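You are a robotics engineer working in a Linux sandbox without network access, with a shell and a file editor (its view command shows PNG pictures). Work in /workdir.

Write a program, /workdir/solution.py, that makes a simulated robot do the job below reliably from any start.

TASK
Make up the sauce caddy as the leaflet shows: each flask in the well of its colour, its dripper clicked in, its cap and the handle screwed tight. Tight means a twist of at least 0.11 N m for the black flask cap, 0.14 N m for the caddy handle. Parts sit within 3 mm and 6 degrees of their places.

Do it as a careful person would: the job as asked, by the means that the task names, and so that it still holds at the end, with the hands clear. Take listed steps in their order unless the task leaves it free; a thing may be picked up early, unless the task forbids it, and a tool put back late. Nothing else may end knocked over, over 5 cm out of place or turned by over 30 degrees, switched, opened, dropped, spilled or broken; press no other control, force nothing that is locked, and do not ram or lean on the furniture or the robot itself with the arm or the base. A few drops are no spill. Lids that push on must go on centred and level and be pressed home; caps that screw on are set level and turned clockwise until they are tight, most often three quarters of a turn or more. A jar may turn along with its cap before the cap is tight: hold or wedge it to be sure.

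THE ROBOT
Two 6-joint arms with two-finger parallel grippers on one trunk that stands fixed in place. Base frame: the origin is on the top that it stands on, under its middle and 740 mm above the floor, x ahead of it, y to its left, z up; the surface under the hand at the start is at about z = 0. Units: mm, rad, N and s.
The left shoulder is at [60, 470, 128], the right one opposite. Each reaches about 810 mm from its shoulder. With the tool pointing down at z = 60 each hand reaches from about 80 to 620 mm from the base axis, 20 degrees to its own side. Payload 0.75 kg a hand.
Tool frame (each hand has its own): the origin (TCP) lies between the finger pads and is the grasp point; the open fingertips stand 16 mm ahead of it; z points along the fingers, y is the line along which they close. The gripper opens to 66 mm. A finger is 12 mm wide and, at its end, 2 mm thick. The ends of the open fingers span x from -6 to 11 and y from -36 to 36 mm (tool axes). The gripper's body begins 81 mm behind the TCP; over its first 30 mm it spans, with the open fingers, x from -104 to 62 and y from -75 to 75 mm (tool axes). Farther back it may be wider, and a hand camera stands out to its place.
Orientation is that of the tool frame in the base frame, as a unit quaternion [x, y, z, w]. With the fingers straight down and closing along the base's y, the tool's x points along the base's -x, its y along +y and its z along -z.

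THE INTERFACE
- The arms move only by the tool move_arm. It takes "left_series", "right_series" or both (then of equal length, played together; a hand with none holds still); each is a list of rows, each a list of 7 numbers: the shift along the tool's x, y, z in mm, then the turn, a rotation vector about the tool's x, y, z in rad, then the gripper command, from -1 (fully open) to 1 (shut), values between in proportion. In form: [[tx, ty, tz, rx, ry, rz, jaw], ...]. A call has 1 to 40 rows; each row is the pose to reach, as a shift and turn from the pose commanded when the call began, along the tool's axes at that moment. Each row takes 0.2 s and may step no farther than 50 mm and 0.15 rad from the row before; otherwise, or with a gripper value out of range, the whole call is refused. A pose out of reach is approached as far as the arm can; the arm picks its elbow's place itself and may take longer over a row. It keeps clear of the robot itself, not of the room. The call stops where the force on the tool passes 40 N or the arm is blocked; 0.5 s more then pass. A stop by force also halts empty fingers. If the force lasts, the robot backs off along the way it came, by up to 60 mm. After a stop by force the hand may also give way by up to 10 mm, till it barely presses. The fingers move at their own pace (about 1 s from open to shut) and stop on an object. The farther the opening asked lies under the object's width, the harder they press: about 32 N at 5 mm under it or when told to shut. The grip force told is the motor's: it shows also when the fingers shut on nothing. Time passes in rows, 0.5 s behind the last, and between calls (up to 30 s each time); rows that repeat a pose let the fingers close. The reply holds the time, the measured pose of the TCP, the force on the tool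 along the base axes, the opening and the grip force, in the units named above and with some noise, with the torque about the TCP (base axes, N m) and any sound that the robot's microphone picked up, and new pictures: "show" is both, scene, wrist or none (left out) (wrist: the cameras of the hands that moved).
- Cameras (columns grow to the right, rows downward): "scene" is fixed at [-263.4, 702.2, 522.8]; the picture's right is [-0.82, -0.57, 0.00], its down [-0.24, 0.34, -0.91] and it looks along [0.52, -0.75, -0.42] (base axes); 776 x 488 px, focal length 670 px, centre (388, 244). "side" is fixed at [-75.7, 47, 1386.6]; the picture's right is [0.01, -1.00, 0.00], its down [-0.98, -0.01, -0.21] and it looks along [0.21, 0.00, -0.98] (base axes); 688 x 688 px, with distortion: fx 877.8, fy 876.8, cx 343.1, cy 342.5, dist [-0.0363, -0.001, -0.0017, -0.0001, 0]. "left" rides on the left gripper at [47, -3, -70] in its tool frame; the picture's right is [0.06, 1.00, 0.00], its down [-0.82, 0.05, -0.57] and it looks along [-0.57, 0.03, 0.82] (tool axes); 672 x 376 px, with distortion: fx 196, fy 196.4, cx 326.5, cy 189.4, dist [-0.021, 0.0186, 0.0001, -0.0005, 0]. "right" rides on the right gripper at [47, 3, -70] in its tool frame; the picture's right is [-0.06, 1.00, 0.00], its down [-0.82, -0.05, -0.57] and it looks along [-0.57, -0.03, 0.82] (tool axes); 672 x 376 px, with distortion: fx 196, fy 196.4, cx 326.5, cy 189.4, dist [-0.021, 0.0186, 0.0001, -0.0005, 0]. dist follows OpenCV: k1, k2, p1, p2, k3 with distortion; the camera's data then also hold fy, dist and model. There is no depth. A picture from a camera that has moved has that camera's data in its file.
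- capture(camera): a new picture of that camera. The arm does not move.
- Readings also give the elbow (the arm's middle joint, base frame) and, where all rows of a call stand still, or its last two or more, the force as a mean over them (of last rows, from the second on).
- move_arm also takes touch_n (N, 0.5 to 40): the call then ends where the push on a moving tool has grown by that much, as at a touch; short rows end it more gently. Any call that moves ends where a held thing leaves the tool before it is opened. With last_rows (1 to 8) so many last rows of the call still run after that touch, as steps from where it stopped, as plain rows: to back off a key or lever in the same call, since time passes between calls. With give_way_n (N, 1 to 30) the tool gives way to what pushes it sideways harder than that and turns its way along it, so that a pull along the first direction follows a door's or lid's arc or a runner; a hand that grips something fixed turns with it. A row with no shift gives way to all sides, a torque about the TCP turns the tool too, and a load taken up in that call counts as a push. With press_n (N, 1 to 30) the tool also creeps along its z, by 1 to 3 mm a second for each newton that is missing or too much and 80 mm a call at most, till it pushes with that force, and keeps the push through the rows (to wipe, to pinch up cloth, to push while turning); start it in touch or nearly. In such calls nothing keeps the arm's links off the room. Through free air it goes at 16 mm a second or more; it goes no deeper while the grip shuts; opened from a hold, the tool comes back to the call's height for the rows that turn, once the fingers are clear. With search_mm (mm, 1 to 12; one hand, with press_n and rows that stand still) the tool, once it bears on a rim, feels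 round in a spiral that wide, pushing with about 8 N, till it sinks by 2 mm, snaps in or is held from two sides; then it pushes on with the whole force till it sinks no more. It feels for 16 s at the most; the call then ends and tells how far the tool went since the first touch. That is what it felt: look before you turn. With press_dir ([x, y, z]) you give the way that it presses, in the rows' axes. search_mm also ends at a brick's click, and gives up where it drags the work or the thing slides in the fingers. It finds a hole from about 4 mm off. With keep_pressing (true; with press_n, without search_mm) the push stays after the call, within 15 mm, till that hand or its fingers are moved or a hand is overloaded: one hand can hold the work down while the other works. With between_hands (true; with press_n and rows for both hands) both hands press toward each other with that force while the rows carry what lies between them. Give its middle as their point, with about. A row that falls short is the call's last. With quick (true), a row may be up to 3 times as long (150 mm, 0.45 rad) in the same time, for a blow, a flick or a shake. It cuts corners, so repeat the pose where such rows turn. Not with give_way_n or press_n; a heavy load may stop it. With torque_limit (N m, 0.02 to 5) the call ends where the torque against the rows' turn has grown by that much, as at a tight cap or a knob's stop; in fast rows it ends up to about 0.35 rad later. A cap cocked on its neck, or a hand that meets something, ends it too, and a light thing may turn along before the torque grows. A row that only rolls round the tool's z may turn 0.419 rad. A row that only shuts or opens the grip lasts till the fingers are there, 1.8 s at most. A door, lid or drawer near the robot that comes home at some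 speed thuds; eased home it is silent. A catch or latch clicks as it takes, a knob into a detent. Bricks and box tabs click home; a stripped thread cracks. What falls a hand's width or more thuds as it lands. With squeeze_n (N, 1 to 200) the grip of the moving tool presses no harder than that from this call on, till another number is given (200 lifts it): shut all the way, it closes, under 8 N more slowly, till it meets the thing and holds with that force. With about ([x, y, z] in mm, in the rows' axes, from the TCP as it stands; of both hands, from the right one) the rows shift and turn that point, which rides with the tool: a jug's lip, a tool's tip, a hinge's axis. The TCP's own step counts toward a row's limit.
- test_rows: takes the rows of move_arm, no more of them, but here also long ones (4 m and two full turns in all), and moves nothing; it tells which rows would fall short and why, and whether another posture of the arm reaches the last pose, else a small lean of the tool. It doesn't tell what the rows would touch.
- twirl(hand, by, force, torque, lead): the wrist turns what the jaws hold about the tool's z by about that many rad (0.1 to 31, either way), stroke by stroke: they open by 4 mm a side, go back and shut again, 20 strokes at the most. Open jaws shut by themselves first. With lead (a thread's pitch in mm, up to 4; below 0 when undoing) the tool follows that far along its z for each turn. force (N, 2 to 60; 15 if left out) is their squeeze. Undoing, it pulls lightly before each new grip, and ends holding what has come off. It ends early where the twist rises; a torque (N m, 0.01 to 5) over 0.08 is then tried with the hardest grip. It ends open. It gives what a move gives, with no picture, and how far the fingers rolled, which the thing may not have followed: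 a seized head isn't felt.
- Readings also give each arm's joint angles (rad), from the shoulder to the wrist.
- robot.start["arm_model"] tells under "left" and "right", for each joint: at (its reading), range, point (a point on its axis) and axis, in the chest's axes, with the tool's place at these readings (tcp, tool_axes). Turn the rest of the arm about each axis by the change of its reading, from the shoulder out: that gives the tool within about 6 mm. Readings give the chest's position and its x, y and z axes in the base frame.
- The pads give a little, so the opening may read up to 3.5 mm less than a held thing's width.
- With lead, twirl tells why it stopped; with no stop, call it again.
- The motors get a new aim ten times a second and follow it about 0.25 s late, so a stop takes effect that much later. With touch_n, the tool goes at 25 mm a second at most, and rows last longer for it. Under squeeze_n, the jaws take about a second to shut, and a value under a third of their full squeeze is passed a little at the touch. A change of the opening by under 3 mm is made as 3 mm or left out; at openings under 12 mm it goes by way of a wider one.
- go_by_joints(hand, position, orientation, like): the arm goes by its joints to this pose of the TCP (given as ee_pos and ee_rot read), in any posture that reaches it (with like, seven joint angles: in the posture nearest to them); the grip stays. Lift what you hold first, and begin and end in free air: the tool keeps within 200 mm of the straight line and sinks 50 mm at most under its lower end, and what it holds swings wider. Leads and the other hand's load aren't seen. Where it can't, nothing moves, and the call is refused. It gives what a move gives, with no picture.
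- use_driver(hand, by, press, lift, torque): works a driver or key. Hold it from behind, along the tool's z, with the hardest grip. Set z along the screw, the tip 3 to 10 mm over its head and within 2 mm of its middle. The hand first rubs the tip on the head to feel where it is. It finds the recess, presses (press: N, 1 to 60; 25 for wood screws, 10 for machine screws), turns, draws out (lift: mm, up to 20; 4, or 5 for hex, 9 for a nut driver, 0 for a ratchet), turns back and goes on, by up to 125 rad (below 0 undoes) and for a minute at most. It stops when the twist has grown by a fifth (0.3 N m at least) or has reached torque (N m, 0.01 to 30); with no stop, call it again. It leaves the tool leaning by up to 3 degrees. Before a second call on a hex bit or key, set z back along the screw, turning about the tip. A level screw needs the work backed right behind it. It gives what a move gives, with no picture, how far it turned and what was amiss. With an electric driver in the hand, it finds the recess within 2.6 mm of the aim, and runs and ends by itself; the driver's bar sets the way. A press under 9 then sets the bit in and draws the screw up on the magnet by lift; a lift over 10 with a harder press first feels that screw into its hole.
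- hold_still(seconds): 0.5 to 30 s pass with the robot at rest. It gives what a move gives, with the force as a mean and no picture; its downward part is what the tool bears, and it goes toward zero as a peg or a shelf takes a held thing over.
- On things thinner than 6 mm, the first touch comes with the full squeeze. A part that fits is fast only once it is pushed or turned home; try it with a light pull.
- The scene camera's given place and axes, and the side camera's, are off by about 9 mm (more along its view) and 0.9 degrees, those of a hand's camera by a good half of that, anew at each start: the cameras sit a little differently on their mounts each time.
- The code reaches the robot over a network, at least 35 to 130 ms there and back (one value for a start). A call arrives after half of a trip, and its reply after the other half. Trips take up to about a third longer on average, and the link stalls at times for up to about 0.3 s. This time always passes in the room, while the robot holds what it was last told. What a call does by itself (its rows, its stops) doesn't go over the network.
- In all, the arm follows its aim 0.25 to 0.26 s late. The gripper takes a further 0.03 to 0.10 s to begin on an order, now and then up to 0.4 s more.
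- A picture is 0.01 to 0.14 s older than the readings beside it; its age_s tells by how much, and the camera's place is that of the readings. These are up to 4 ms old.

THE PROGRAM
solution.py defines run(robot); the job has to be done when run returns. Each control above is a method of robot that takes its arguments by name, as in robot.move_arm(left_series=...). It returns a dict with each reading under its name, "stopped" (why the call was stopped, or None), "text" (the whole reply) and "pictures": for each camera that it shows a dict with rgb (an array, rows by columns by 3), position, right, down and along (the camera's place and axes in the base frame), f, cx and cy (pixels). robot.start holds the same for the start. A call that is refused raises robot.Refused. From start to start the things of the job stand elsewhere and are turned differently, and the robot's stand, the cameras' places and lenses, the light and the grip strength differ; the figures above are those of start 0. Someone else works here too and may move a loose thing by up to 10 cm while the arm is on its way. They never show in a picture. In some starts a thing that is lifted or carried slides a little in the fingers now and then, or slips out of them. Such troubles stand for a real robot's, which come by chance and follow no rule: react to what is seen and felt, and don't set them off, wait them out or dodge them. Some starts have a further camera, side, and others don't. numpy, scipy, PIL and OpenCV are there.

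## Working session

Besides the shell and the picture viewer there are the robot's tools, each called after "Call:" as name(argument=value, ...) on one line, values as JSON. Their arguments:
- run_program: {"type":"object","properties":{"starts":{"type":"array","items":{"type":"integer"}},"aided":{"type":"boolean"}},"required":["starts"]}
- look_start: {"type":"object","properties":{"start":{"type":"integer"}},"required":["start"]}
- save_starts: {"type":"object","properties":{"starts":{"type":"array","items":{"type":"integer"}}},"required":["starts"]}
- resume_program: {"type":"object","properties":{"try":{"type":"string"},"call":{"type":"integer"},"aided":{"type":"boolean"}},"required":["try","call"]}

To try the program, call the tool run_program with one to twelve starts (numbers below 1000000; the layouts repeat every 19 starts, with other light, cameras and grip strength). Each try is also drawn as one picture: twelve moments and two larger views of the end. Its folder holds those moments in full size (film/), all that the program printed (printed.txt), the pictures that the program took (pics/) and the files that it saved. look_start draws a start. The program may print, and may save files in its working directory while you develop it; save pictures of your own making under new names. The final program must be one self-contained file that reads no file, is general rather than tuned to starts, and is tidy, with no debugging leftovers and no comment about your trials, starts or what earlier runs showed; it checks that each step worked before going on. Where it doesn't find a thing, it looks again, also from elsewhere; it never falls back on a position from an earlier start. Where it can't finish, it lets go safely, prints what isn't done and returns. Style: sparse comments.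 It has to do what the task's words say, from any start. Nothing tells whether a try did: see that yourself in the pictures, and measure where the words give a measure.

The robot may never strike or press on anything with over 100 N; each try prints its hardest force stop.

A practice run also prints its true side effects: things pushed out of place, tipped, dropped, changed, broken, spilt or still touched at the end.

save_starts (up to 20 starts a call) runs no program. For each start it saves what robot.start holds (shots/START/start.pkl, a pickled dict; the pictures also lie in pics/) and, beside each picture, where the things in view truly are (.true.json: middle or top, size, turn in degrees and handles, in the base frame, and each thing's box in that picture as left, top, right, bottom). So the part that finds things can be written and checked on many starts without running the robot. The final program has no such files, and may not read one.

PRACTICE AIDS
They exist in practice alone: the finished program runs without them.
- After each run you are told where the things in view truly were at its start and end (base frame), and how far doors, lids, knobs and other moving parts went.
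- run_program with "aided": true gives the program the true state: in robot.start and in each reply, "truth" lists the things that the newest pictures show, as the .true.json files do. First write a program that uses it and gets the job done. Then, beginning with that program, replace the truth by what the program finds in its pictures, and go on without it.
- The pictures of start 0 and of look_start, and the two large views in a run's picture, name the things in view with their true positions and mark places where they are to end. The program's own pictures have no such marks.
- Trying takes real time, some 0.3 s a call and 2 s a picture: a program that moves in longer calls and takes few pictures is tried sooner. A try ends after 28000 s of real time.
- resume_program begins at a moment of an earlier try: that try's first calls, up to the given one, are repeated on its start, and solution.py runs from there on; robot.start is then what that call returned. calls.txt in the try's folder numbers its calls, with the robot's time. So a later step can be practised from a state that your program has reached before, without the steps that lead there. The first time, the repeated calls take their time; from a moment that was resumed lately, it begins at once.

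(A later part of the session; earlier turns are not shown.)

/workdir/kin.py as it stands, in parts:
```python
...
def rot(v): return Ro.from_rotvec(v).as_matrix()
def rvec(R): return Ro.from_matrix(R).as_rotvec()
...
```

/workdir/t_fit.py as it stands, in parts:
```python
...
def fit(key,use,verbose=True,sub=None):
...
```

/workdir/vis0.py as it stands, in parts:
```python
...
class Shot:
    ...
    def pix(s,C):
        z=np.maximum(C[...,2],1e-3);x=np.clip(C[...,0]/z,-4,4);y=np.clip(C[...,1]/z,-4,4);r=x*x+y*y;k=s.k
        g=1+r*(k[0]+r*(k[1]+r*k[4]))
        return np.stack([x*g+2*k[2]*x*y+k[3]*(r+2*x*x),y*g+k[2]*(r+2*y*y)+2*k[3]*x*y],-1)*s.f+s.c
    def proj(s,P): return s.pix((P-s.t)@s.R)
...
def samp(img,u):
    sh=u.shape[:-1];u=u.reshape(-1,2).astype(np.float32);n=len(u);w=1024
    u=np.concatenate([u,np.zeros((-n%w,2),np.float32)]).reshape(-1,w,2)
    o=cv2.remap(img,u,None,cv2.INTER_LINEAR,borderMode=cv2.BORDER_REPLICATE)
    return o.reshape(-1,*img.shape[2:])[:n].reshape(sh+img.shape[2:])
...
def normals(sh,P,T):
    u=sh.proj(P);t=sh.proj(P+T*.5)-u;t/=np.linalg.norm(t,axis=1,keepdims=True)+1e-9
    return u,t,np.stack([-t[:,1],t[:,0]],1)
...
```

View /workdir/v/a.png

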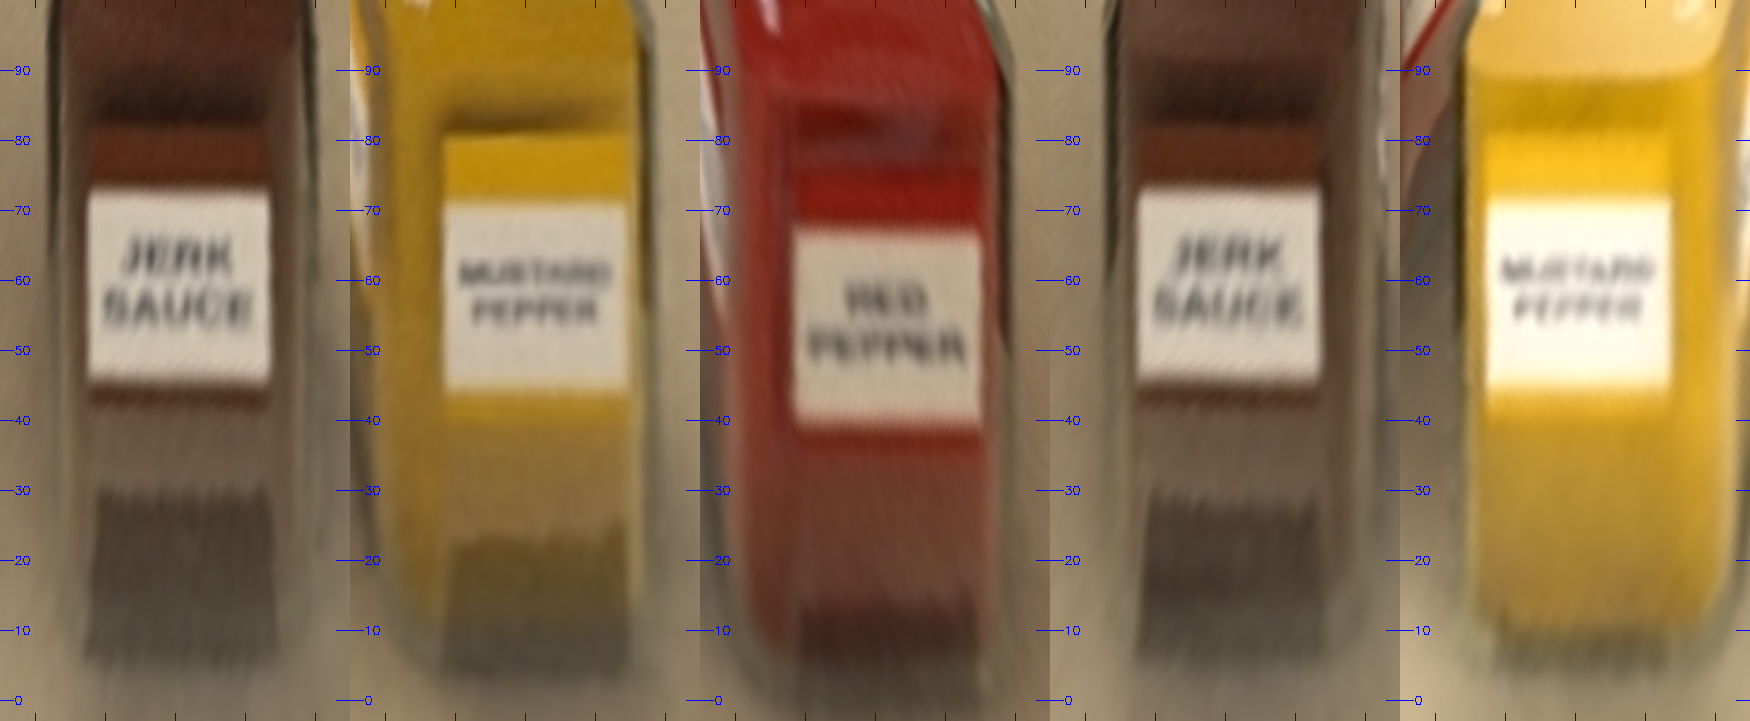

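```bash
cd /workdir; cat > t_fing.py <<'E'
from t_fit import *
from scipy.sparse import lil_matrix
cams=[]
for run in ['005_start14','005_start11','005_start33']:
    log=pickle.load(open(f'runs/{run}/log.pkl','rb'))
    for h in['left','right']:
        o,E,tm,Rm=fit((run,h),['off','mount','cad','sag','base','len'],False)
        P=[l[2]['pictures'][h] for l in log if h in l[2].get('pictures',{})]
        sh=Shot(P[0]);sh.img=np.mean([p['rgb'] for p in P],0).astype(np.float32)
        sh.t=tm+o['mount'][:3];sh.R=rot(o['mount'][3:])@Rm
        print(h,tm,rvec(Rm)*1e3)
        cams.append(dict(sh=sh,t0=sh.t.copy(),R0=sh.R.copy(),sig=np.array([.7,.7,1.5,.003,.003,.005]),w=log[0][2][h+'_width'],nm=run+h,nom=tm))
for s in range(38):
    st=pickle.load(open(f'shots/{s}/start.pkl','rb'))
    for h in['left','right']:
        sh=Shot(st['pictures'][h]);R=Ro.from_quat(st[h+'_ee_rot']).as_matrix();sh.t=R.T@(sh.t-st[h+'_ee_pos']);sh.R=R.T@sh.R
        cams.append(dict(sh=sh,t0=sh.t.copy(),R0=sh.R.copy(),sig=np.array([7,7,7,.007,.007,.007]),w=st[h+'_width'],nm=f'{s}{h}',nom=sh.t.copy()))
def model(g,w):
    x0,x1,dy,cs,ya,ax,ay,cy=g;P=[];O=[]
    for s in(-1,1):
        y=s*(33+dy)
        for d in np.arange(3,38,2.): P.append([x1+ax*d,y+s*(ya+ay*d),16-d]);O.append([[ax,s*ay,-1],[1,0,1]])
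        for x in np.linspace(.15,.85,8): P.append([x0+(x1-x0)*x,y,16]);O.append([[1,0,0],[0,-s,0]])
        for d in np.arange(3,46,2.): P.append([x0-cs*d,y+s*cy*d,16-d]);O.append([[-cs,s*cy,-1],[0,-s,0]])
    O=np.array(O,float);return np.array(P),O[:,0],O[:,1]
def un(sh,P,T,O):
    u,t,n=normals(sh,P,T);n*=np.sign(((sh.proj(P+O*.3)-u)*n).sum(1))[:,None];return u,t,n
g=np.array([-6,6,0,.25,2,.3,.2,0.])
def pose(c,x): c['sh'].t=c['t0']+x[:3]*c['sig'][:3];c['sh'].R=rot(x[3:]*c['sig'][3:])@c['R0']
X=np.zeros((len(cams),6))
for it,L in enumerate([14,8,4,2.5,2]):
    for c,x in zip(cams,X):
        sh=c['sh'];pose(c,x);P,T,O=model(g,c['w'])
        lum=np.log(sh.img.mean(2)+15)
        if it<=1 and c['sig'][0]>1:
            b=cv2.GaussianBlur(lum,(0,0),2);u,t,n=un(sh,P,T,O)
            Gd=np.mgrid[-18:19:1.5,-18:19:1.5,-18:19:2].reshape(3,-1).T
            U=sh.pix((P[None]-c['t0']-Gd[:,None])@sh.R)
            sc=np.clip(samp(b,U+n*3)-samp(b,U-n*3),-.2,.7).mean(1)
            x[:3]=Gd[sc.argmax()]/c['sig'][:3];pose(c,x)
        u,t,n=un(sh,P,T,O);s=np.arange(-L-2,L+2.01,.5)
        pr=samp(sh.img.mean(2),u[:,None]+n[:,None]*s[:,None]);r=(pr[:,4:]+pr[:,3:-1]-pr[:,1:-3]-pr[:,:-4]);s=s[2:-2]
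        i=np.clip(r.argmax(1),1,len(s)-2);a=np.arange(len(P));y0,y1,y2=r[a,i-1],r[a,i],r[a,i+1]
        e=np.clip(s[i]+.25*(y0-y2)/np.minimum(y0-2*y1+y2,-1e-6),-L,L);c['m']=u+n*e[:,None];c['n']=n;c['ok']=(y1>25)*1.
        if it==0 and c['sig'][0]>1: c['ok']*=.05
    N=len(P)
    def f(z):
        g=z[:8];out=[];P,T,O=model(g,0)
        for c,x in zip(cams,z[8:].reshape(-1,7)):
            pose(c,x[:6]);e=((c['sh'].proj(P)-c['m'])*c['n']).sum(1)+x[6]*.3
            out+=[c['ok']*e/np.sqrt(1+(e/(L/4))**2)**.5/.6,x]
        return np.concatenate(out+[[g[2]/.3,g[7]/.01]])
    Sp=lil_matrix((len(cams)*(N+7)+2,8+7*len(cams)));Sp[:,:8]=1
    for k in range(len(cams)): Sp[k*(N+7):(k+1)*(N+7),8+7*k:15+7*k]=1
    r=least_squares(f,np.r_[g,np.c_[X,np.zeros(len(X))].ravel()],jac_sparsity=Sp,x_scale='jac',max_nfev=25)
    g=r.x[:8];X=r.x[8:].reshape(-1,7)[:,:6].copy();R_=r.fun[:-2].reshape(len(cams),-1)[:,:N]*.6
    print(it,np.round(g,3).tolist(),np.median(abs(R_))*1.48)
for c,x,e in list(zip(cams,X,R_))[:6]: print(c['nm'],x*c['sig']*[1,1,1,1e3,1e3,1e3],e.std())
Z=X[6:]*cams[7]['sig']*[1,1,1,1e3,1e3,1e3];print(Z[::2].mean(0),Z[1::2].mean(0),Z.std(0),abs(Z).max(0));print(np.sort(R_.std(1))[-8:]);print(np.median(R_,0))
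for k in(0,1): print(np.mean([c['nom'] for c in cams[6+k::2]],0),np.std([c['nom'] for c in cams[6+k::2]],0))
E
python t_fing.py | grep -v chi
```

```text
left [ 48.38  -2.48 -69.96] [-490.5  -460.8  1459.84]
right [ 46.76   1.62 -69.56] [-468.9  -498.79 1574.13]
left [ 48.43  -2.46 -69.9 ] [-490.13 -461.22 1460.73]
right [ 46.4    1.62 -69.21] [-468.64 -498.47 1574.82]
left [ 48.38  -2.47 -69.92] [-490.68 -461.76 1459.82]
right [ 46.76   1.63 -69.55] [-467.76 -498.17 1574.75]
0 [-0.595, 9.647, 0.116, 0.277, 0.475, 0.228, 0.35, 0.051] 0.03805417967825477
1 [-0.323, 9.586, -0.253, 0.306, 1.362, 0.213, 0.396, 0.069] 0.1383801383658438
2 [-0.541, 9.359, -0.136, 0.316, 1.541, 0.212, 0.397, 0.076] 0.11271836318001204
3 [-0.552, 9.372, -0.128, 0.316, 1.462, 0.211, 0.399, 0.076] 0.10389228703748106
4 [-0.556, 9.383, -0.129, 0.317, 1.415, 0.211, 0.4, 0.076] 0.10124404470992392
005_start14left [-0.55 -0.4   0.26  0.23  2.03 -3.2 ] 0.11768486408950131
005_start14right [ 0.07 -0.02  0.54  0.94  1.34  4.3 ] 0.0952927416647567
005_start11left [ 0.34 -0.54  0.73 -2.35 -0.77  4.4 ] 0.0996742122672376
005_start11right [0.06 0.19 0.39 0.71 1.54 0.56] 0.09945928946849311
005_start33left [-0.63 -0.27 -0.01  3.11  2.84 -6.48] 0.13864851747193152
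005_start33right [ 0.03  0.   -0.34 -1.53  1.67  8.76] 0.08371781113706545
[ 0.06 -0.24 -0.06 -3.42 -0.78 -2.03] [ 1.7   1.03 -0.47  0.14 -0.59  1.93] [4.6  2.81 5.58 4.86 5.07 5.31] [14.87  5.87 12.31 13.56 13.4  11.68]
[0.25 0.25 0.26 0.28 0.29 0.29 0.31 0.31]
[ 0.    0.   -0.01 -0.    0.    0.04 -0.01 -0.01  0.01  0.02  0.01  0.02 -0.    0.02  0.   -0.01  0.01  0.   -0.02 -0.01 -0.01 -0.   -0.02  0.    0.    0.    0.01 -0.    0.    0.01  0.04  0.03  0.02  0.    0.01  0.03
  0.05  0.03  0.   -0.    0.    0.    0.01 -0.02  0.    0.    0.   -0.03  0.02 -0.01  0.02 -0.    0.02  0.    0.01  0.04  0.01  0.    0.    0.01 -0.01 -0.    0.   -0.02  0.02 -0.01 -0.02 -0.02 -0.   -0.    0.01  0.02
  0.02  0.03 -0.01 -0.02 -0.03 -0.02 -0.01 -0.01 -0.   -0.02  0.    0.    0.01  0.   -0.    0.01  0.02 -0.01  0.02  0.03  0.03  0.    0.06  0.04]
[ 48.33  -2.48 -69.84] [0.23 0.16 0.27]
[ 46.69   1.63 -69.44] [0.43 0.16 0.55]
```

```bash
cd /workdir && ls && cat kin.py && cat explib.py && cat vis0.py
```

```text
body.py
cal.pkl
calshots.pkl
explib.py
kin.py
mont.py
pics
plot.py
runs
shots
solution.py
start0
t_fing.py
t_fit.py
t_fit2.py
t_geo.py
t_geo2.py
t_kin.py
t_rect.py
t_steps.py
t_track.py
tools_list.py
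tools_mont.py
v
vis0.py
import numpy as np
from scipy.spatial.transform import Rotation as Ro
def rot(v): return Ro.from_rotvec(v).as_matrix()
def rvec(R): return Ro.from_matrix(R).as_rotvec()
def Rz(a): c,s=np.cos(a),np.sin(a); return np.array([[c,-s,0],[s,c,0],[0,0,1.]])
def Ry(a): c,s=np.cos(a),np.sin(a); return np.array([[c,0,s],[0,1.,0],[-s,0,c]])
def Rx(a): c,s=np.cos(a),np.sin(a); return np.array([[1.,0,0],[0,c,-s],[0,s,c]])
SH={'left':np.array([60,470,128.]),'right':np.array([60,-470,128.])}
SG={'left':np.array([-1,1,1,-1,1,-1.]),'right':np.ones(6)}
UP=np.array([59.55,0,300.]);FORE=300.;HAND=199.8
def q6(h,q): return np.array(q)[[0,1,3,4,5,6]]*SG[h]
def chain(h,q):
    R0=Rz(q[0]);R1=R0@Ry(q[1]);e=SH[h]+R1@UP;R2=R1@Ry(q[2]);w=e+R2[:,2]*FORE
    R3=R2@Rz(q[3]);R4=R3@Ry(q[4]);R5=R4@Rz(q[5]);p=w+R5[:,2]*HAND
    ax=np.array([[0,0,1.],R0[:,1],R0[:,1],R2[:,2],R3[:,1],R4[:,2]]);pt=np.array([SH[h],SH[h],e,w,w,w])
    return p,R5,ax,pt
def fk(h,q): return chain(h,q)[:2]
def ik(h,p,R,like=None):
    w=p-R[:,2]*HAND-SH[h]; q0=np.arctan2(w[1],w[0]); r=np.hypot(w[0],w[1]); d=np.hypot(r,w[2]); L=np.linalg.norm(UP); a0=np.arctan2(UP[0],UP[2])
    c=(d*d-L*L-FORE*FORE)/(2*L*FORE)
    b=np.arccos(np.clip(c,-1,1)); q2=b+a0
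    q1=np.arctan2(r,w[2])-np.arctan2(FORE*np.sin(b),L+FORE*np.cos(b))-a0
    M=(Rz(q0)@Ry(q1+q2)).T@R
    q4=np.arccos(np.clip(M[2,2],-1,1)); q3=np.arctan2(M[1,2],M[0,2]); q5=np.arctan2(M[2,1],-M[2,0])
    return np.array([q0,q1,q2,q3,q4,q5])
import numpy as np, pickle, time
from scipy.spatial.transform import Rotation as Ro
np.set_printoptions(precision=2,suppress=True,linewidth=200)
def Rz(a): return Ro.from_rotvec([0,0,a]).as_matrix()
def Ry(a): return Ro.from_rotvec([0,a,0]).as_matrix()
def Rx(a): return Ro.from_rotvec([a,0,0]).as_matrix()
DOWN=np.diag([-1.,1,-1])
def down(yaw,tilt=0): return Rz(np.radians(yaw))@Ry(-np.radians(tilt))@DOWN
class X:
    def __init__(s,robot):
        s.r=robot; s.log=[]; s.last=robot.start; s.cmd={}; s.jaw={'left':-1,'right':-1}
        s.log.append(('start',{},robot.start))
    def call(s,name,**k):
        t=time.time()
        try: o=getattr(s.r,name)(**k)
        except s.r.Refused as e:
            print('REFUSED',name,e); return None
        if 'left_ee_pos' in o: s.last=o
        s.log.append((name,k,o,{h:(v[0].copy(),v[1].copy()) for h,v in s.cmd.items()}))
        return o
    def pose(s,h): return np.array(s.last[h+'_ee_pos']),Ro.from_quat(s.last[h+'_ee_rot']).as_matrix()
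    def rep(s,h,tag=''):
        p,R=s.pose(h); c=s.cmd[h]; o=s.last
        print(tag,h,'t',o['t'],'cmd',c[0],'err',p-c[0],'rot',np.degrees(Ro.from_matrix(R@c[1].T).as_rotvec()),'F',o[h+'_force'],'T',o[h+'_torque'],'w',o[h+'_width'],o[h+'_grasp_force'],'q',o[h+'_joint angles'],o['stopped'])
    def gj(s,h,p,R):
        old=s.cmd.get(h)
        s.cmd[h]=(np.array(p,float),R)
        o=s.call('go_by_joints',hand=h,position=list(map(float,p)),orientation=Ro.from_matrix(R).as_quat().tolist())
        if o is None and old: s.cmd[h]=old
        if o: s.rep(h,'gj')
        return o
    def mv(s,h,p,R=None,jaw=None,step=30,rstep=0.12,hold=1,**k):
        p0,R0=s.cmd[h]
        if R is None: R=R0
        if jaw is not None: s.jaw[h]=jaw
        d=R0.T@(np.array(p,float)-p0); w=Ro.from_matrix(R0.T@R).as_rotvec()
        n=max(1,int(np.ceil(max(np.linalg.norm(d)/step,np.linalg.norm(w)/rstep))))
        rows=[list(d*f)+list(w*f)+[s.jaw[h]] for f in list(np.arange(1,n+1)/n)+[1]*hold]
        s.cmd[h]=(np.array(p,float),R)
        o=s.call('move_arm',**{h+'_series':[[float(x) for x in r] for r in rows]},**k)
        if o: s.rep(h,'mv')
        return o
    def cap(s,c): return s.call('capture',camera=c)
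    def save(s):
        pickle.dump(s.log,open('log.pkl','wb'))
LO=np.array([-3.05,-1.81,0.035,-3.05,-1.83,-3.05]);HI=np.array([3.05,1.22,3.10,3.05,2.19,3.05])
def qnow(x,h): return ik(h,*x.pose(h))
def mvq(x,h,q,step=35,rstep=0.13,hold=1,jaw=None,**k):
    if jaw is not None: x.jaw[h]=jaw
    p0,R0=x.cmd[h];q0=ik(h,p0,R0)
    for n in range(1,200):
        P=[fk(h,q0+(q-q0)*i/n) for i in range(n+1)]
        if all(np.linalg.norm(a[0]-b[0])<step and np.linalg.norm(rvec(a[1].T@b[1]))<rstep for a,b in zip(P,P[1:])): break
    P=P[1:]+[P[-1]]*hold
    while P:
        Q,P=P[:20],P[20:]
        p0,R0=x.cmd[h]
        rows=[[float(v) for v in list(R0.T@(p-p0))+list(rvec(R0.T@R))+[x.jaw[h]]] for p,R in Q]
        x.cmd[h]=Q[-1]
        o=x.call('move_arm',**{h+'_series':rows},**({} if P else k))
    return o
import numpy as np, cv2
from kin import *
class Shot:
    def __init__(s,pic):
        s.rgb=pic['rgb'];s.f=np.array([pic['f'],pic.get('fy',pic['f'])]);s.c=np.array([pic['cx'],pic['cy']]);s.k=np.array(pic.get('dist',np.zeros(5)),float)
        s.R=np.array([pic['right'],pic['down'],pic['along']],float).T;U,_,V=np.linalg.svd(s.R);s.R=U@V;s.t=np.array(pic['position'],float)
        s.img=s.rgb.astype(np.float32);s.H,s.W=s.rgb.shape[:2];s.mask=np.zeros((s.H,s.W),np.uint8)
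    def pix(s,C):
        z=np.maximum(C[...,2],1e-3);x=np.clip(C[...,0]/z,-4,4);y=np.clip(C[...,1]/z,-4,4);r=x*x+y*y;k=s.k
        g=1+r*(k[0]+r*(k[1]+r*k[4]))
        return np.stack([x*g+2*k[2]*x*y+k[3]*(r+2*x*x),y*g+k[2]*(r+2*y*y)+2*k[3]*x*y],-1)*s.f+s.c
    def proj(s,P): return s.pix((P-s.t)@s.R)
    def inside(s,u,m=3):
        ok=(u[...,0]>m)&(u[...,0]<s.W-1-m)&(u[...,1]>m)&(u[...,1]<s.H-1-m)
        i=np.clip(np.round(u),0,[s.W-1,s.H-1]).astype(int)
        return ok&(s.mask[i[...,1],i[...,0]]==0)
def samp(img,u):
    sh=u.shape[:-1];u=u.reshape(-1,2).astype(np.float32);n=len(u);w=1024
    u=np.concatenate([u,np.zeros((-n%w,2),np.float32)]).reshape(-1,w,2)
    o=cv2.remap(img,u,None,cv2.INTER_LINEAR,borderMode=cv2.BORDER_REPLICATE)
    return o.reshape(-1,*img.shape[2:])[:n].reshape(sh+img.shape[2:])
def seg(a,b,step,trim=2.):
    a,b=np.array(a,float),np.array(b,float);L=np.linalg.norm(b-a);t=(b-a)/L;n=max(1,int(round((L-2*trim)/step)))
    s=trim+(np.arange(n)+.5)*(L-2*trim)/n
    return a+s[:,None]*t,np.tile(t,(n,1))
def rect(cx,cy,hx,hy,z):
    c=[(cx-hx,cy-hy,z),(cx+hx,cy-hy,z),(cx+hx,cy+hy,z),(cx-hx,cy+hy,z)]
    return [(c[i],c[(i+1)%4]) for i in range(4)]
def caddy_model(eye):
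    E=[]
    for sx in(-1,1):
        for sy in(-1,1):
            for a,b in rect(37*sx,37*sy,21.8,21.8,40): E.append((*seg(a,b,4),0))
            for a,b in rect(37*sx,66.9*sy,16.25,4.9,40.2): E.append((*seg(a,b,4,2.5),1))
    for a,b in rect(0,0,74,74,40):
        P,T=seg(a,b,4);out=np.array([T[0,1],-T[0,0],0])
        if (eye-P[0])@out>0: P[:,2]=0
        if abs(out[1])>.5 and P[0,2]>1: k=np.abs(np.abs(P[:,0])-37)>20;P,T=P[k],T[k]
        E.append((P,T,2))
    return np.vstack([e[0] for e in E]),np.vstack([e[1] for e in E]),np.concatenate([[e[2]]*len(e[0]) for e in E])
def normals(sh,P,T):
    u=sh.proj(P);t=sh.proj(P+T*.5)-u;t/=np.linalg.norm(t,axis=1,keepdims=True)+1e-9
    return u,t,np.stack([-t[:,1],t[:,0]],1)
def response(sh,u,t,n,kind,L):
    s=np.arange(-L-3,L+3.01,.5)
    pr=sum(samp(sh.img,u[:,None]+n[:,None]*s[:,None]+t[:,None]*a) for a in(-1,0,1))/3
    lum=pr.mean(2);red=pr[...,0]-pr[...,1]*1.12
    d=lambda f:(f[:,8:-4]+f[:,7:-5]-f[:,5:-7]-f[:,4:-8])/2
    r=np.where(kind[:,None]==0,d(pr[...,0]),np.where(kind[:,None]==1,pr[...,2][:,6:-6]-(pr[...,2][:,2:-10]+pr[...,2][:,10:-2])/2,d(pr[...,1])))
    return s[6:-6],r/sh.level
def track(sh,pose,coarse=True):
    Ro_=Rz(pose[2]);o=np.array([pose[0],pose[1],0]);sh.level=np.percentile(sh.img[...,1],75)
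    for it,L in enumerate([36,10,6,4,3,2,2,2]):
        P,T,K=caddy_model(Ro_.T@(sh.t-o));P=P@Ro_.T+o;T=T@Ro_.T
        u,t,n=normals(sh,P,T);ok=sh.inside(u)&((P-sh.t)@sh.R[:,2]>10)
        P,T,K,u,t,n=[a[ok] for a in(P,T,K,u,t,n)]
        if len(P)<60: return None
        s,r=response(sh,u,t,n,K,L*1.5 if it==0 else L)
        if it==0:
            r=cv2.GaussianBlur(cv2.dilate(np.clip(r,0,.15).astype(np.float32),np.ones((1,9))),(9,1),2)
            g=np.mgrid[-L:L+1:1.5,-L:L+1:1.5].reshape(2,-1).T
            idx=np.clip(np.round((g@n.T-s[0])*2).astype(int),0,len(s)-1)
            sc=r[np.arange(len(P)),idx].sum(1);e=n@g[sc.argmax()];w=np.ones(len(P))
        else:
            i=np.clip((r*np.exp(-.5*(s/L)**2)).argmax(1),1,len(s)-2);a=np.arange(len(P));y0,y1,y2=r[a,i-1],r[a,i],r[a,i+1]
            e=s[i]+.25*(y0-y2)/np.minimum(y0-2*y1+y2,-1e-6);w=((y1>=y0)&(y1>=y2)&(y1>.04))*1.
        C=(P-sh.t)@sh.R;J=[]
        for k in range(6):
            d=np.eye(3)[k%3]
            J.append(((sh.pix(C-d*.01 if k<3 else C-np.cross(d,C)*1e-5)-u)*n).sum(1)/(.01 if k<3 else 1e-5))
        J=np.array(J+[(K==0)*1.,(K==2)*1.]).T
        x=np.zeros(8);pr=np.diag(1/np.array([5,5,5,.05,.05,.05,.3,.3])**2)*(1 if it>3 else 30)
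        for j in range(6):
            c=max(L*.8/(1+j*.5),.7);ww=w*np.clip(1-((e-J@x)/c)**2,0,1)**2 if j else w
            H=J.T@(J*ww[:,None])/.3**2+pr;x=np.linalg.solve(H,J.T@(ww*e)/.3**2)
        sh.t=sh.t+sh.R@x[:3];sh.R=sh.R@rot(x[3:6])
    res=e-J@x
    return dict(n=len(P),inl=(ww>.3).sum(),rms=np.sqrt((ww*res**2).sum()/ww.sum()),cov=np.linalg.inv(H)[:6,:6],u=u,nn=n,e=e,ww=ww,bias=x[6:],P=(P-o)@Ro_,K=K,res=res,J=J)
```

```bash
cd /workdir && cat t_fit.py && cat t_fing.py && cat t_geo2.py && cat mont.py && cat plot.py && ls runs runs/004_start0 && cat body.py
```

```text
import pickle,sys
from vis0 import *
from scipy.optimize import least_squares
np.set_printoptions(precision=2,suppress=True,linewidth=220)
D=pickle.load(open('cal.pkl','rb'))
def grav(h,q):
    p,R,ax,pt=chain(h,q)
    M=[(0.79,pt[1]+(pt[2]-pt[1])*.7,1),(0.32,pt[2]+(pt[3]-pt[2])*.35,2),(0.41,pt[2]+(pt[3]-pt[2])*.85,3),(0.8,pt[3]+R[:,2]*105-R[:,0]*8,5)]
    return np.array([sum(m*9.81e-3*np.cross(c-pt[j],[0,0,-1])@ax[j] for m,c,k in M if k>=j) for j in range(6)])
G={'off':(6,.03),'mount':(6,np.array([6,6,6,.012,.012,.012])),'cad':(3,np.array([.4,.4,.005])),'sag':(6,.01),'dir':(6,.01),'tq':(6,.01),'base':(6,np.array([3,3,3,.01,.01,.01])),'len':(3,3.),'gs':(6,.01),'sin':(12,.01)}
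def fit(key,use,verbose=True,sub=None):
    run,h=key;L=D[key]
    Rm=Ro.from_matrix([d['Rt'].T@d['R0'] for d in L]).mean().as_matrix();tm=np.mean([d['Rt'].T@(d['t0']-d['p']) for d in L],0)
    for d in L:
        d['g']=grav(h,d['q']);C=d['cov']+np.diag([.1,.1,.1,.0005,.0005,.0005])**2;d['W']=np.linalg.inv(np.linalg.cholesky(C))
    sig=np.concatenate([np.ones(G[k][0])*G[k][1] for k in use])
    def unpack(x):
        o={k:np.zeros(G[k][0]) for k in G};i=0
        for k in use: o[k]=x[i:i+G[k][0]];i+=G[k][0]
        return o
    def err(o,d):
        q=d['q']+o['off']+o['sag']*d['g']+o['dir']*np.sign(d['qc']-d['qprev'])+o['tq']*np.tanh((d['qc']-d['q'])/.004)+o['gs']*np.tanh(d['g']/.05)+o['sin'][:6]*np.sin(d['q'])+o['sin'][6:]*np.cos(d['q'])
        p,R,ax,pt=chain(h,q)
        p=p+o['len'][0]*(pt[2]-pt[1])/306+o['len'][1]*(pt[3]-pt[2])/300
        B=rot(o['base'][3:]);p=SH[h]+o['base'][:3]+B@(p-SH[h]);R=B@R
        t=p+R@(tm+o['mount'][:3]);Rc=R@rot(o['mount'][3:])@Rm
        Q=Rz(o['cad'][2]);c=np.array([230,20,0]);t=c+Q@(t-c)+[*o['cad'][:2],0];Rc=Q@Rc
        return np.r_[d['R'].T@(t-d['t']),rvec(d['R'].T@Rc)]
    f=lambda x:np.r_[np.concatenate([d['W']@err(unpack(x*sig),d) for d in L]),x]
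    r=least_squares(f,np.zeros(len(sig)),method='lm');o=unpack(r.x*sig)
    E=np.array([err(o,d) for d in L])
    print(run[4:],h,'chi %.2f'%np.sqrt(np.mean(r.fun[:len(L)*6]**2)),'rms',np.sqrt((E**2).mean(0))*[1,1,1,57,57,57])
    if verbose:
        for k in use: print('    ',k,o[k]*np.where(np.ones(G[k][0])*G[k][1]<.1,1e3,1))
    return o,E,tm,Rm
if __name__=='__main__':
  for use in [['off','mount','cad'],['off','mount','cad','sag'],['off','mount','cad','sag','dir'],['off','mount','cad','sag','gs'],['off','mount','cad','sag','base','len'],['off','mount','cad','sag','sin']]:
    print(use)
    for k in D: fit(k,use,False)
  for k in D: fit(k,['off','mount','cad','sag','dir'])
from t_fit import *
from scipy.sparse import lil_matrix
cams=[]
for run in ['005_start14','005_start11','005_start33']:
    log=pickle.load(open(f'runs/{run}/log.pkl','rb'))
    for h in['left','right']:
        o,E,tm,Rm=fit((run,h),['off','mount','cad','sag','base','len'],False)
        P=[l[2]['pictures'][h] for l in log if h in l[2].get('pictures',{})]
        sh=Shot(P[0]);sh.img=np.mean([p['rgb'] for p in P],0).astype(np.float32)
        sh.t=tm+o['mount'][:3];sh.R=rot(o['mount'][3:])@Rm
        print(h,tm,rvec(Rm)*1e3)
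        cams.append(dict(sh=sh,t0=sh.t.copy(),R0=sh.R.copy(),sig=np.array([.7,.7,1.5,.003,.003,.005]),w=log[0][2][h+'_width'],nm=run+h,nom=tm))
for s in range(38):
    st=pickle.load(open(f'shots/{s}/start.pkl','rb'))
    for h in['left','right']:
        sh=Shot(st['pictures'][h]);R=Ro.from_quat(st[h+'_ee_rot']).as_matrix();sh.t=R.T@(sh.t-st[h+'_ee_pos']);sh.R=R.T@sh.R
        cams.append(dict(sh=sh,t0=sh.t.copy(),R0=sh.R.copy(),sig=np.array([7,7,7,.007,.007,.007]),w=st[h+'_width'],nm=f'{s}{h}',nom=sh.t.copy()))
def model(g,w):
    x0,x1,dy,cs,ya,ax,ay,cy=g;P=[];O=[]
    for s in(-1,1):
        y=s*(33+dy)
        for d in np.arange(3,38,2.): P.append([x1+ax*d,y+s*(ya+ay*d),16-d]);O.append([[ax,s*ay,-1],[1,0,1]])
        for x in np.linspace(.15,.85,8): P.append([x0+(x1-x0)*x,y,16]);O.append([[1,0,0],[0,-s,0]])
        for d in np.arange(3,46,2.): P.append([x0-cs*d,y+s*cy*d,16-d]);O.append([[-cs,s*cy,-1],[0,-s,0]])
    O=np.array(O,float);return np.array(P),O[:,0],O[:,1]
def un(sh,P,T,O):
    u,t,n=normals(sh,P,T);n*=np.sign(((sh.proj(P+O*.3)-u)*n).sum(1))[:,None];return u,t,n
g=np.array([-6,6,0,.25,2,.3,.2,0.])
def pose(c,x): c['sh'].t=c['t0']+x[:3]*c['sig'][:3];c['sh'].R=rot(x[3:]*c['sig'][3:])@c['R0']
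X=np.zeros((len(cams),6))
for it,L in enumerate([14,8,4,2.5,2]):
    for c,x in zip(cams,X):
        sh=c['sh'];pose(c,x);P,T,O=model(g,c['w'])
        lum=np.log(sh.img.mean(2)+15)
        if it<=1 and c['sig'][0]>1:
            b=cv2.GaussianBlur(lum,(0,0),2);u,t,n=un(sh,P,T,O)
            Gd=np.mgrid[-18:19:1.5,-18:19:1.5,-18:19:2].reshape(3,-1).T
            U=sh.pix((P[None]-c['t0']-Gd[:,None])@sh.R)
            sc=np.clip(samp(b,U+n*3)-samp(b,U-n*3),-.2,.7).mean(1)
            x[:3]=Gd[sc.argmax()]/c['sig'][:3];pose(c,x)
        u,t,n=un(sh,P,T,O);s=np.arange(-L-2,L+2.01,.5)
        pr=samp(sh.img.mean(2),u[:,None]+n[:,None]*s[:,None]);r=(pr[:,4:]+pr[:,3:-1]-pr[:,1:-3]-pr[:,:-4]);s=s[2:-2]
        i=np.clip(r.argmax(1),1,len(s)-2);a=np.arange(len(P));y0,y1,y2=r[a,i-1],r[a,i],r[a,i+1]
        e=np.clip(s[i]+.25*(y0-y2)/np.minimum(y0-2*y1+y2,-1e-6),-L,L);c['m']=u+n*e[:,None];c['n']=n;c['ok']=(y1>25)*1.
        if it==0 and c['sig'][0]>1: c['ok']*=.05
    N=len(P)
    def f(z):
        g=z[:8];out=[];P,T,O=model(g,0)
        for c,x in zip(cams,z[8:].reshape(-1,7)):
            pose(c,x[:6]);e=((c['sh'].proj(P)-c['m'])*c['n']).sum(1)+x[6]*.3
            out+=[c['ok']*e/np.sqrt(1+(e/(L/4))**2)**.5/.6,x]
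        return np.concatenate(out+[[g[2]/.3,g[7]/.01]])
    Sp=lil_matrix((len(cams)*(N+7)+2,8+7*len(cams)));Sp[:,:8]=1
    for k in range(len(cams)): Sp[k*(N+7):(k+1)*(N+7),8+7*k:15+7*k]=1
    r=least_squares(f,np.r_[g,np.c_[X,np.zeros(len(X))].ravel()],jac_sparsity=Sp,x_scale='jac',max_nfev=25)
    g=r.x[:8];X=r.x[8:].reshape(-1,7)[:,:6].copy();R_=r.fun[:-2].reshape(len(cams),-1)[:,:N]*.6
    print(it,np.round(g,3).tolist(),np.median(abs(R_))*1.48)
for c,x,e in list(zip(cams,X,R_))[:6]: print(c['nm'],x*c['sig']*[1,1,1,1e3,1e3,1e3],e.std())
Z=X[6:]*cams[7]['sig']*[1,1,1,1e3,1e3,1e3];print(Z[::2].mean(0),Z[1::2].mean(0),Z.std(0),abs(Z).max(0));print(np.sort(R_.std(1))[-8:]);print(np.median(R_,0))
for k in(0,1): print(np.mean([c['nom'] for c in cams[6+k::2]],0),np.std([c['nom'] for c in cams[6+k::2]],0))
import pickle
from vis0 import *
S=pickle.load(open('calshots.pkl','rb'))
def slice_(sh,o,ex,ey,xr,yr,k):
    X,Y=np.meshgrid(np.arange(xr[0],xr[1],1/k),np.arange(yr[1],yr[0],-1/k))
    u=sh.proj(o+X[...,None]*ex+Y[...,None]*ey)
    im=cv2.remap(sh.rgb,u.astype(np.float32),None,cv2.INTER_CUBIC)[:,:,::-1].copy()
    for x in range(int(np.ceil(xr[0]/10))*10,xr[1],10): im[:8,int((x-xr[0])*k)]=(255,0,0); im[-8:,int((x-xr[0])*k)]=(255,0,0)
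    for y in range(int(np.ceil(yr[0]/10+.01))*10,yr[1],10):
        im[int((yr[1]-y)*k),:14]=(255,0,0);im[int((yr[1]-y)*k),-14:]=(255,0,0);cv2.putText(im,str(y),(14,int((yr[1]-y)*k)+4),0,.4,(255,0,0))
    return im,u
if __name__=='__main__':
  C=[]
  for run,h,sh,T in S:
    for t in T:
        if 'sauce flask' in t['name']:
            for k in range(4):
                a=np.radians(t['yaw'])+k*np.pi/2;n=np.array([np.cos(a),np.sin(a),0]);ex=np.array([-n[1],n[0],0]);o=np.array([*t['centre'][:2],0])+21*n
                u=sh.proj(np.array([o+ex*x+[0,0,z] for x,z in[(-21,0),(21,0),(21,110),(-21,110)]]))
                if (sh.t-o)@n>30 and (u>2).all() and (u[:,0]<670).all() and (u[:,1]<190).all(): C.append((cv2.contourArea(u.astype(np.float32)),sh,o,ex))
  C.sort(key=lambda c:-c[0])
  cv2.imwrite('v/a.png',np.hstack([slice_(c[1],c[2],c[3],np.array([0,0,1.]),(-25,25),(-3,100),7)[0] for c in C[:5]]))
import sys,cv2,numpy as np,os
def mont(files,cols,sc,out,crop=None):
    ims=[]
    for f in files:
        im=cv2.imread(f)
        if crop: im=im[crop[1]:crop[3],crop[0]:crop[2]]
        im=cv2.resize(im,None,fx=sc,fy=sc,interpolation=cv2.INTER_CUBIC if sc>1 else cv2.INTER_AREA)
        cv2.putText(im,os.path.basename(f)[:-4],(4,16),0,0.55,(0,255,255),1)
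        ims.append(im)
    H=max(i.shape[0] for i in ims);W=max(i.shape[1] for i in ims)
    ims=[cv2.copyMakeBorder(i,0,H-i.shape[0]+2,0,W-i.shape[1]+2,0) for i in ims]
    while len(ims)%cols: ims.append(ims[0]*0)
    cv2.imwrite(out,np.vstack([np.hstack(ims[i:i+cols]) for i in range(0,len(ims),cols)]))
if __name__=='__main__':
    a=sys.argv[1:]; crop=None
    if a[0].startswith('c='): crop=list(map(int,a.pop(0)[2:].split(',')))
    mont(a[3:],int(a[1]),float(a[2]),a[0],crop)
import cv2,numpy as np
COL=[(0,0,220),(0,150,0),(220,0,0),(0,150,200),(200,0,200),(150,150,0),(0,0,0),(120,120,120)]
def panel(series,w=600,h=220,title='',line=True):
    im=np.full((h,w,3),255,np.uint8)
    xs=np.concatenate([np.ravel(s[0]) for s in series]);ys=np.concatenate([np.ravel(s[1]) for s in series])
    x0,x1,y0,y1=xs.min(),xs.max()+1e-9,ys.min(),ys.max()+1e-9
    f=lambda x,y:(int(45+(x-x0)/(x1-x0)*(w-55)),int(h-18-(y-y0)/(y1-y0)*(h-36)))
    for y in np.linspace(y0,y1,5):
        cv2.line(im,f(x0,y),f(x1,y),(225,225,225));cv2.putText(im,'%.3g'%y,(0,f(x0,y)[1]+4),0,0.38,(0,0,0))
    for x in np.linspace(x0,x1,5): cv2.putText(im,'%.3g'%x,(f(x,y0)[0]-20,h-3),0,0.38,(0,0,0))
    for i,(x,y) in enumerate(series):
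        P=[f(a,b) for a,b in zip(x,y)]
        for p in P: cv2.circle(im,p,2,COL[i%8],-1)
        if line: cv2.polylines(im,[np.array(P)],False,COL[i%8])
    cv2.putText(im,title,(50,12),0,0.45,(0,0,0))
    return im
def grid(ps,cols,out):
    while len(ps)%cols: ps.append(ps[0]*0+255)
    cv2.imwrite(out,np.vstack([np.hstack(ps[i:i+cols]) for i in range(0,len(ps),cols)]))
runs:
003_start1
004_start0
005_start11
005_start14
005_start33

runs/004_start0:
calls.txt
film
film.png
log.pkl
pics
printed.txt
solution.py
def run(robot):
    x=X(robot); rng=np.random.default_rng(1)
    T={t['name']:t for t in robot.start['truth']}
    C=np.array(T['sauce caddy']['centre'][:2])
    home={'left':[280,380,260],'right':[280,-380,260]}
    for h in ['right','left']: x.gj(h,home[h],down(0))
    for h in ['right','left']:
        sg=1 if h=='left' else -1
        n=0
        while n<36:
            p=np.array([rng.uniform(130,370),sg*rng.uniform(-30,330),rng.uniform(175,290)])
            d=C-p[:2]
            if np.hypot(*d)>300: continue
            yaw=np.degrees(np.arctan2(d[1],d[0]))+rng.uniform(-25,25) if np.hypot(*d)>50 else -sg*60+rng.uniform(-120,120)
            if np.hypot(*d)<25: continue
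            t=rng.normal(0,0.15,2)*(n%3==0)
            R=rot([t[0],t[1],0])@down(yaw)
            q=ik(h,p,R)
            if np.linalg.norm(fk(h,q)[0]-p)>0.1 or q[2]<0.5 or (q<LO+.1).any() or (q>HI-.1).any() or abs(q[5])>2.4: continue
            o=mvq(x,h,q,hold=2,show='wrist'); n+=1
            if o is None or o['stopped']: x.rep(h,'!!')
        mvq(x,h,ik(h,np.array([*C,170.]),down(-sg*50)))
        # small steps
        for ax in range(3):
            for st,k in [(2,8),(-2,12),(2,8)]:
                for i in range(k):
                    p=x.cmd[h][0].copy();p[ax]+=st
                    x.mv(h,p,hold=0)
        mvq(x,h,ik(h,np.array(home[h],float),down(0)))
    x.save()
```

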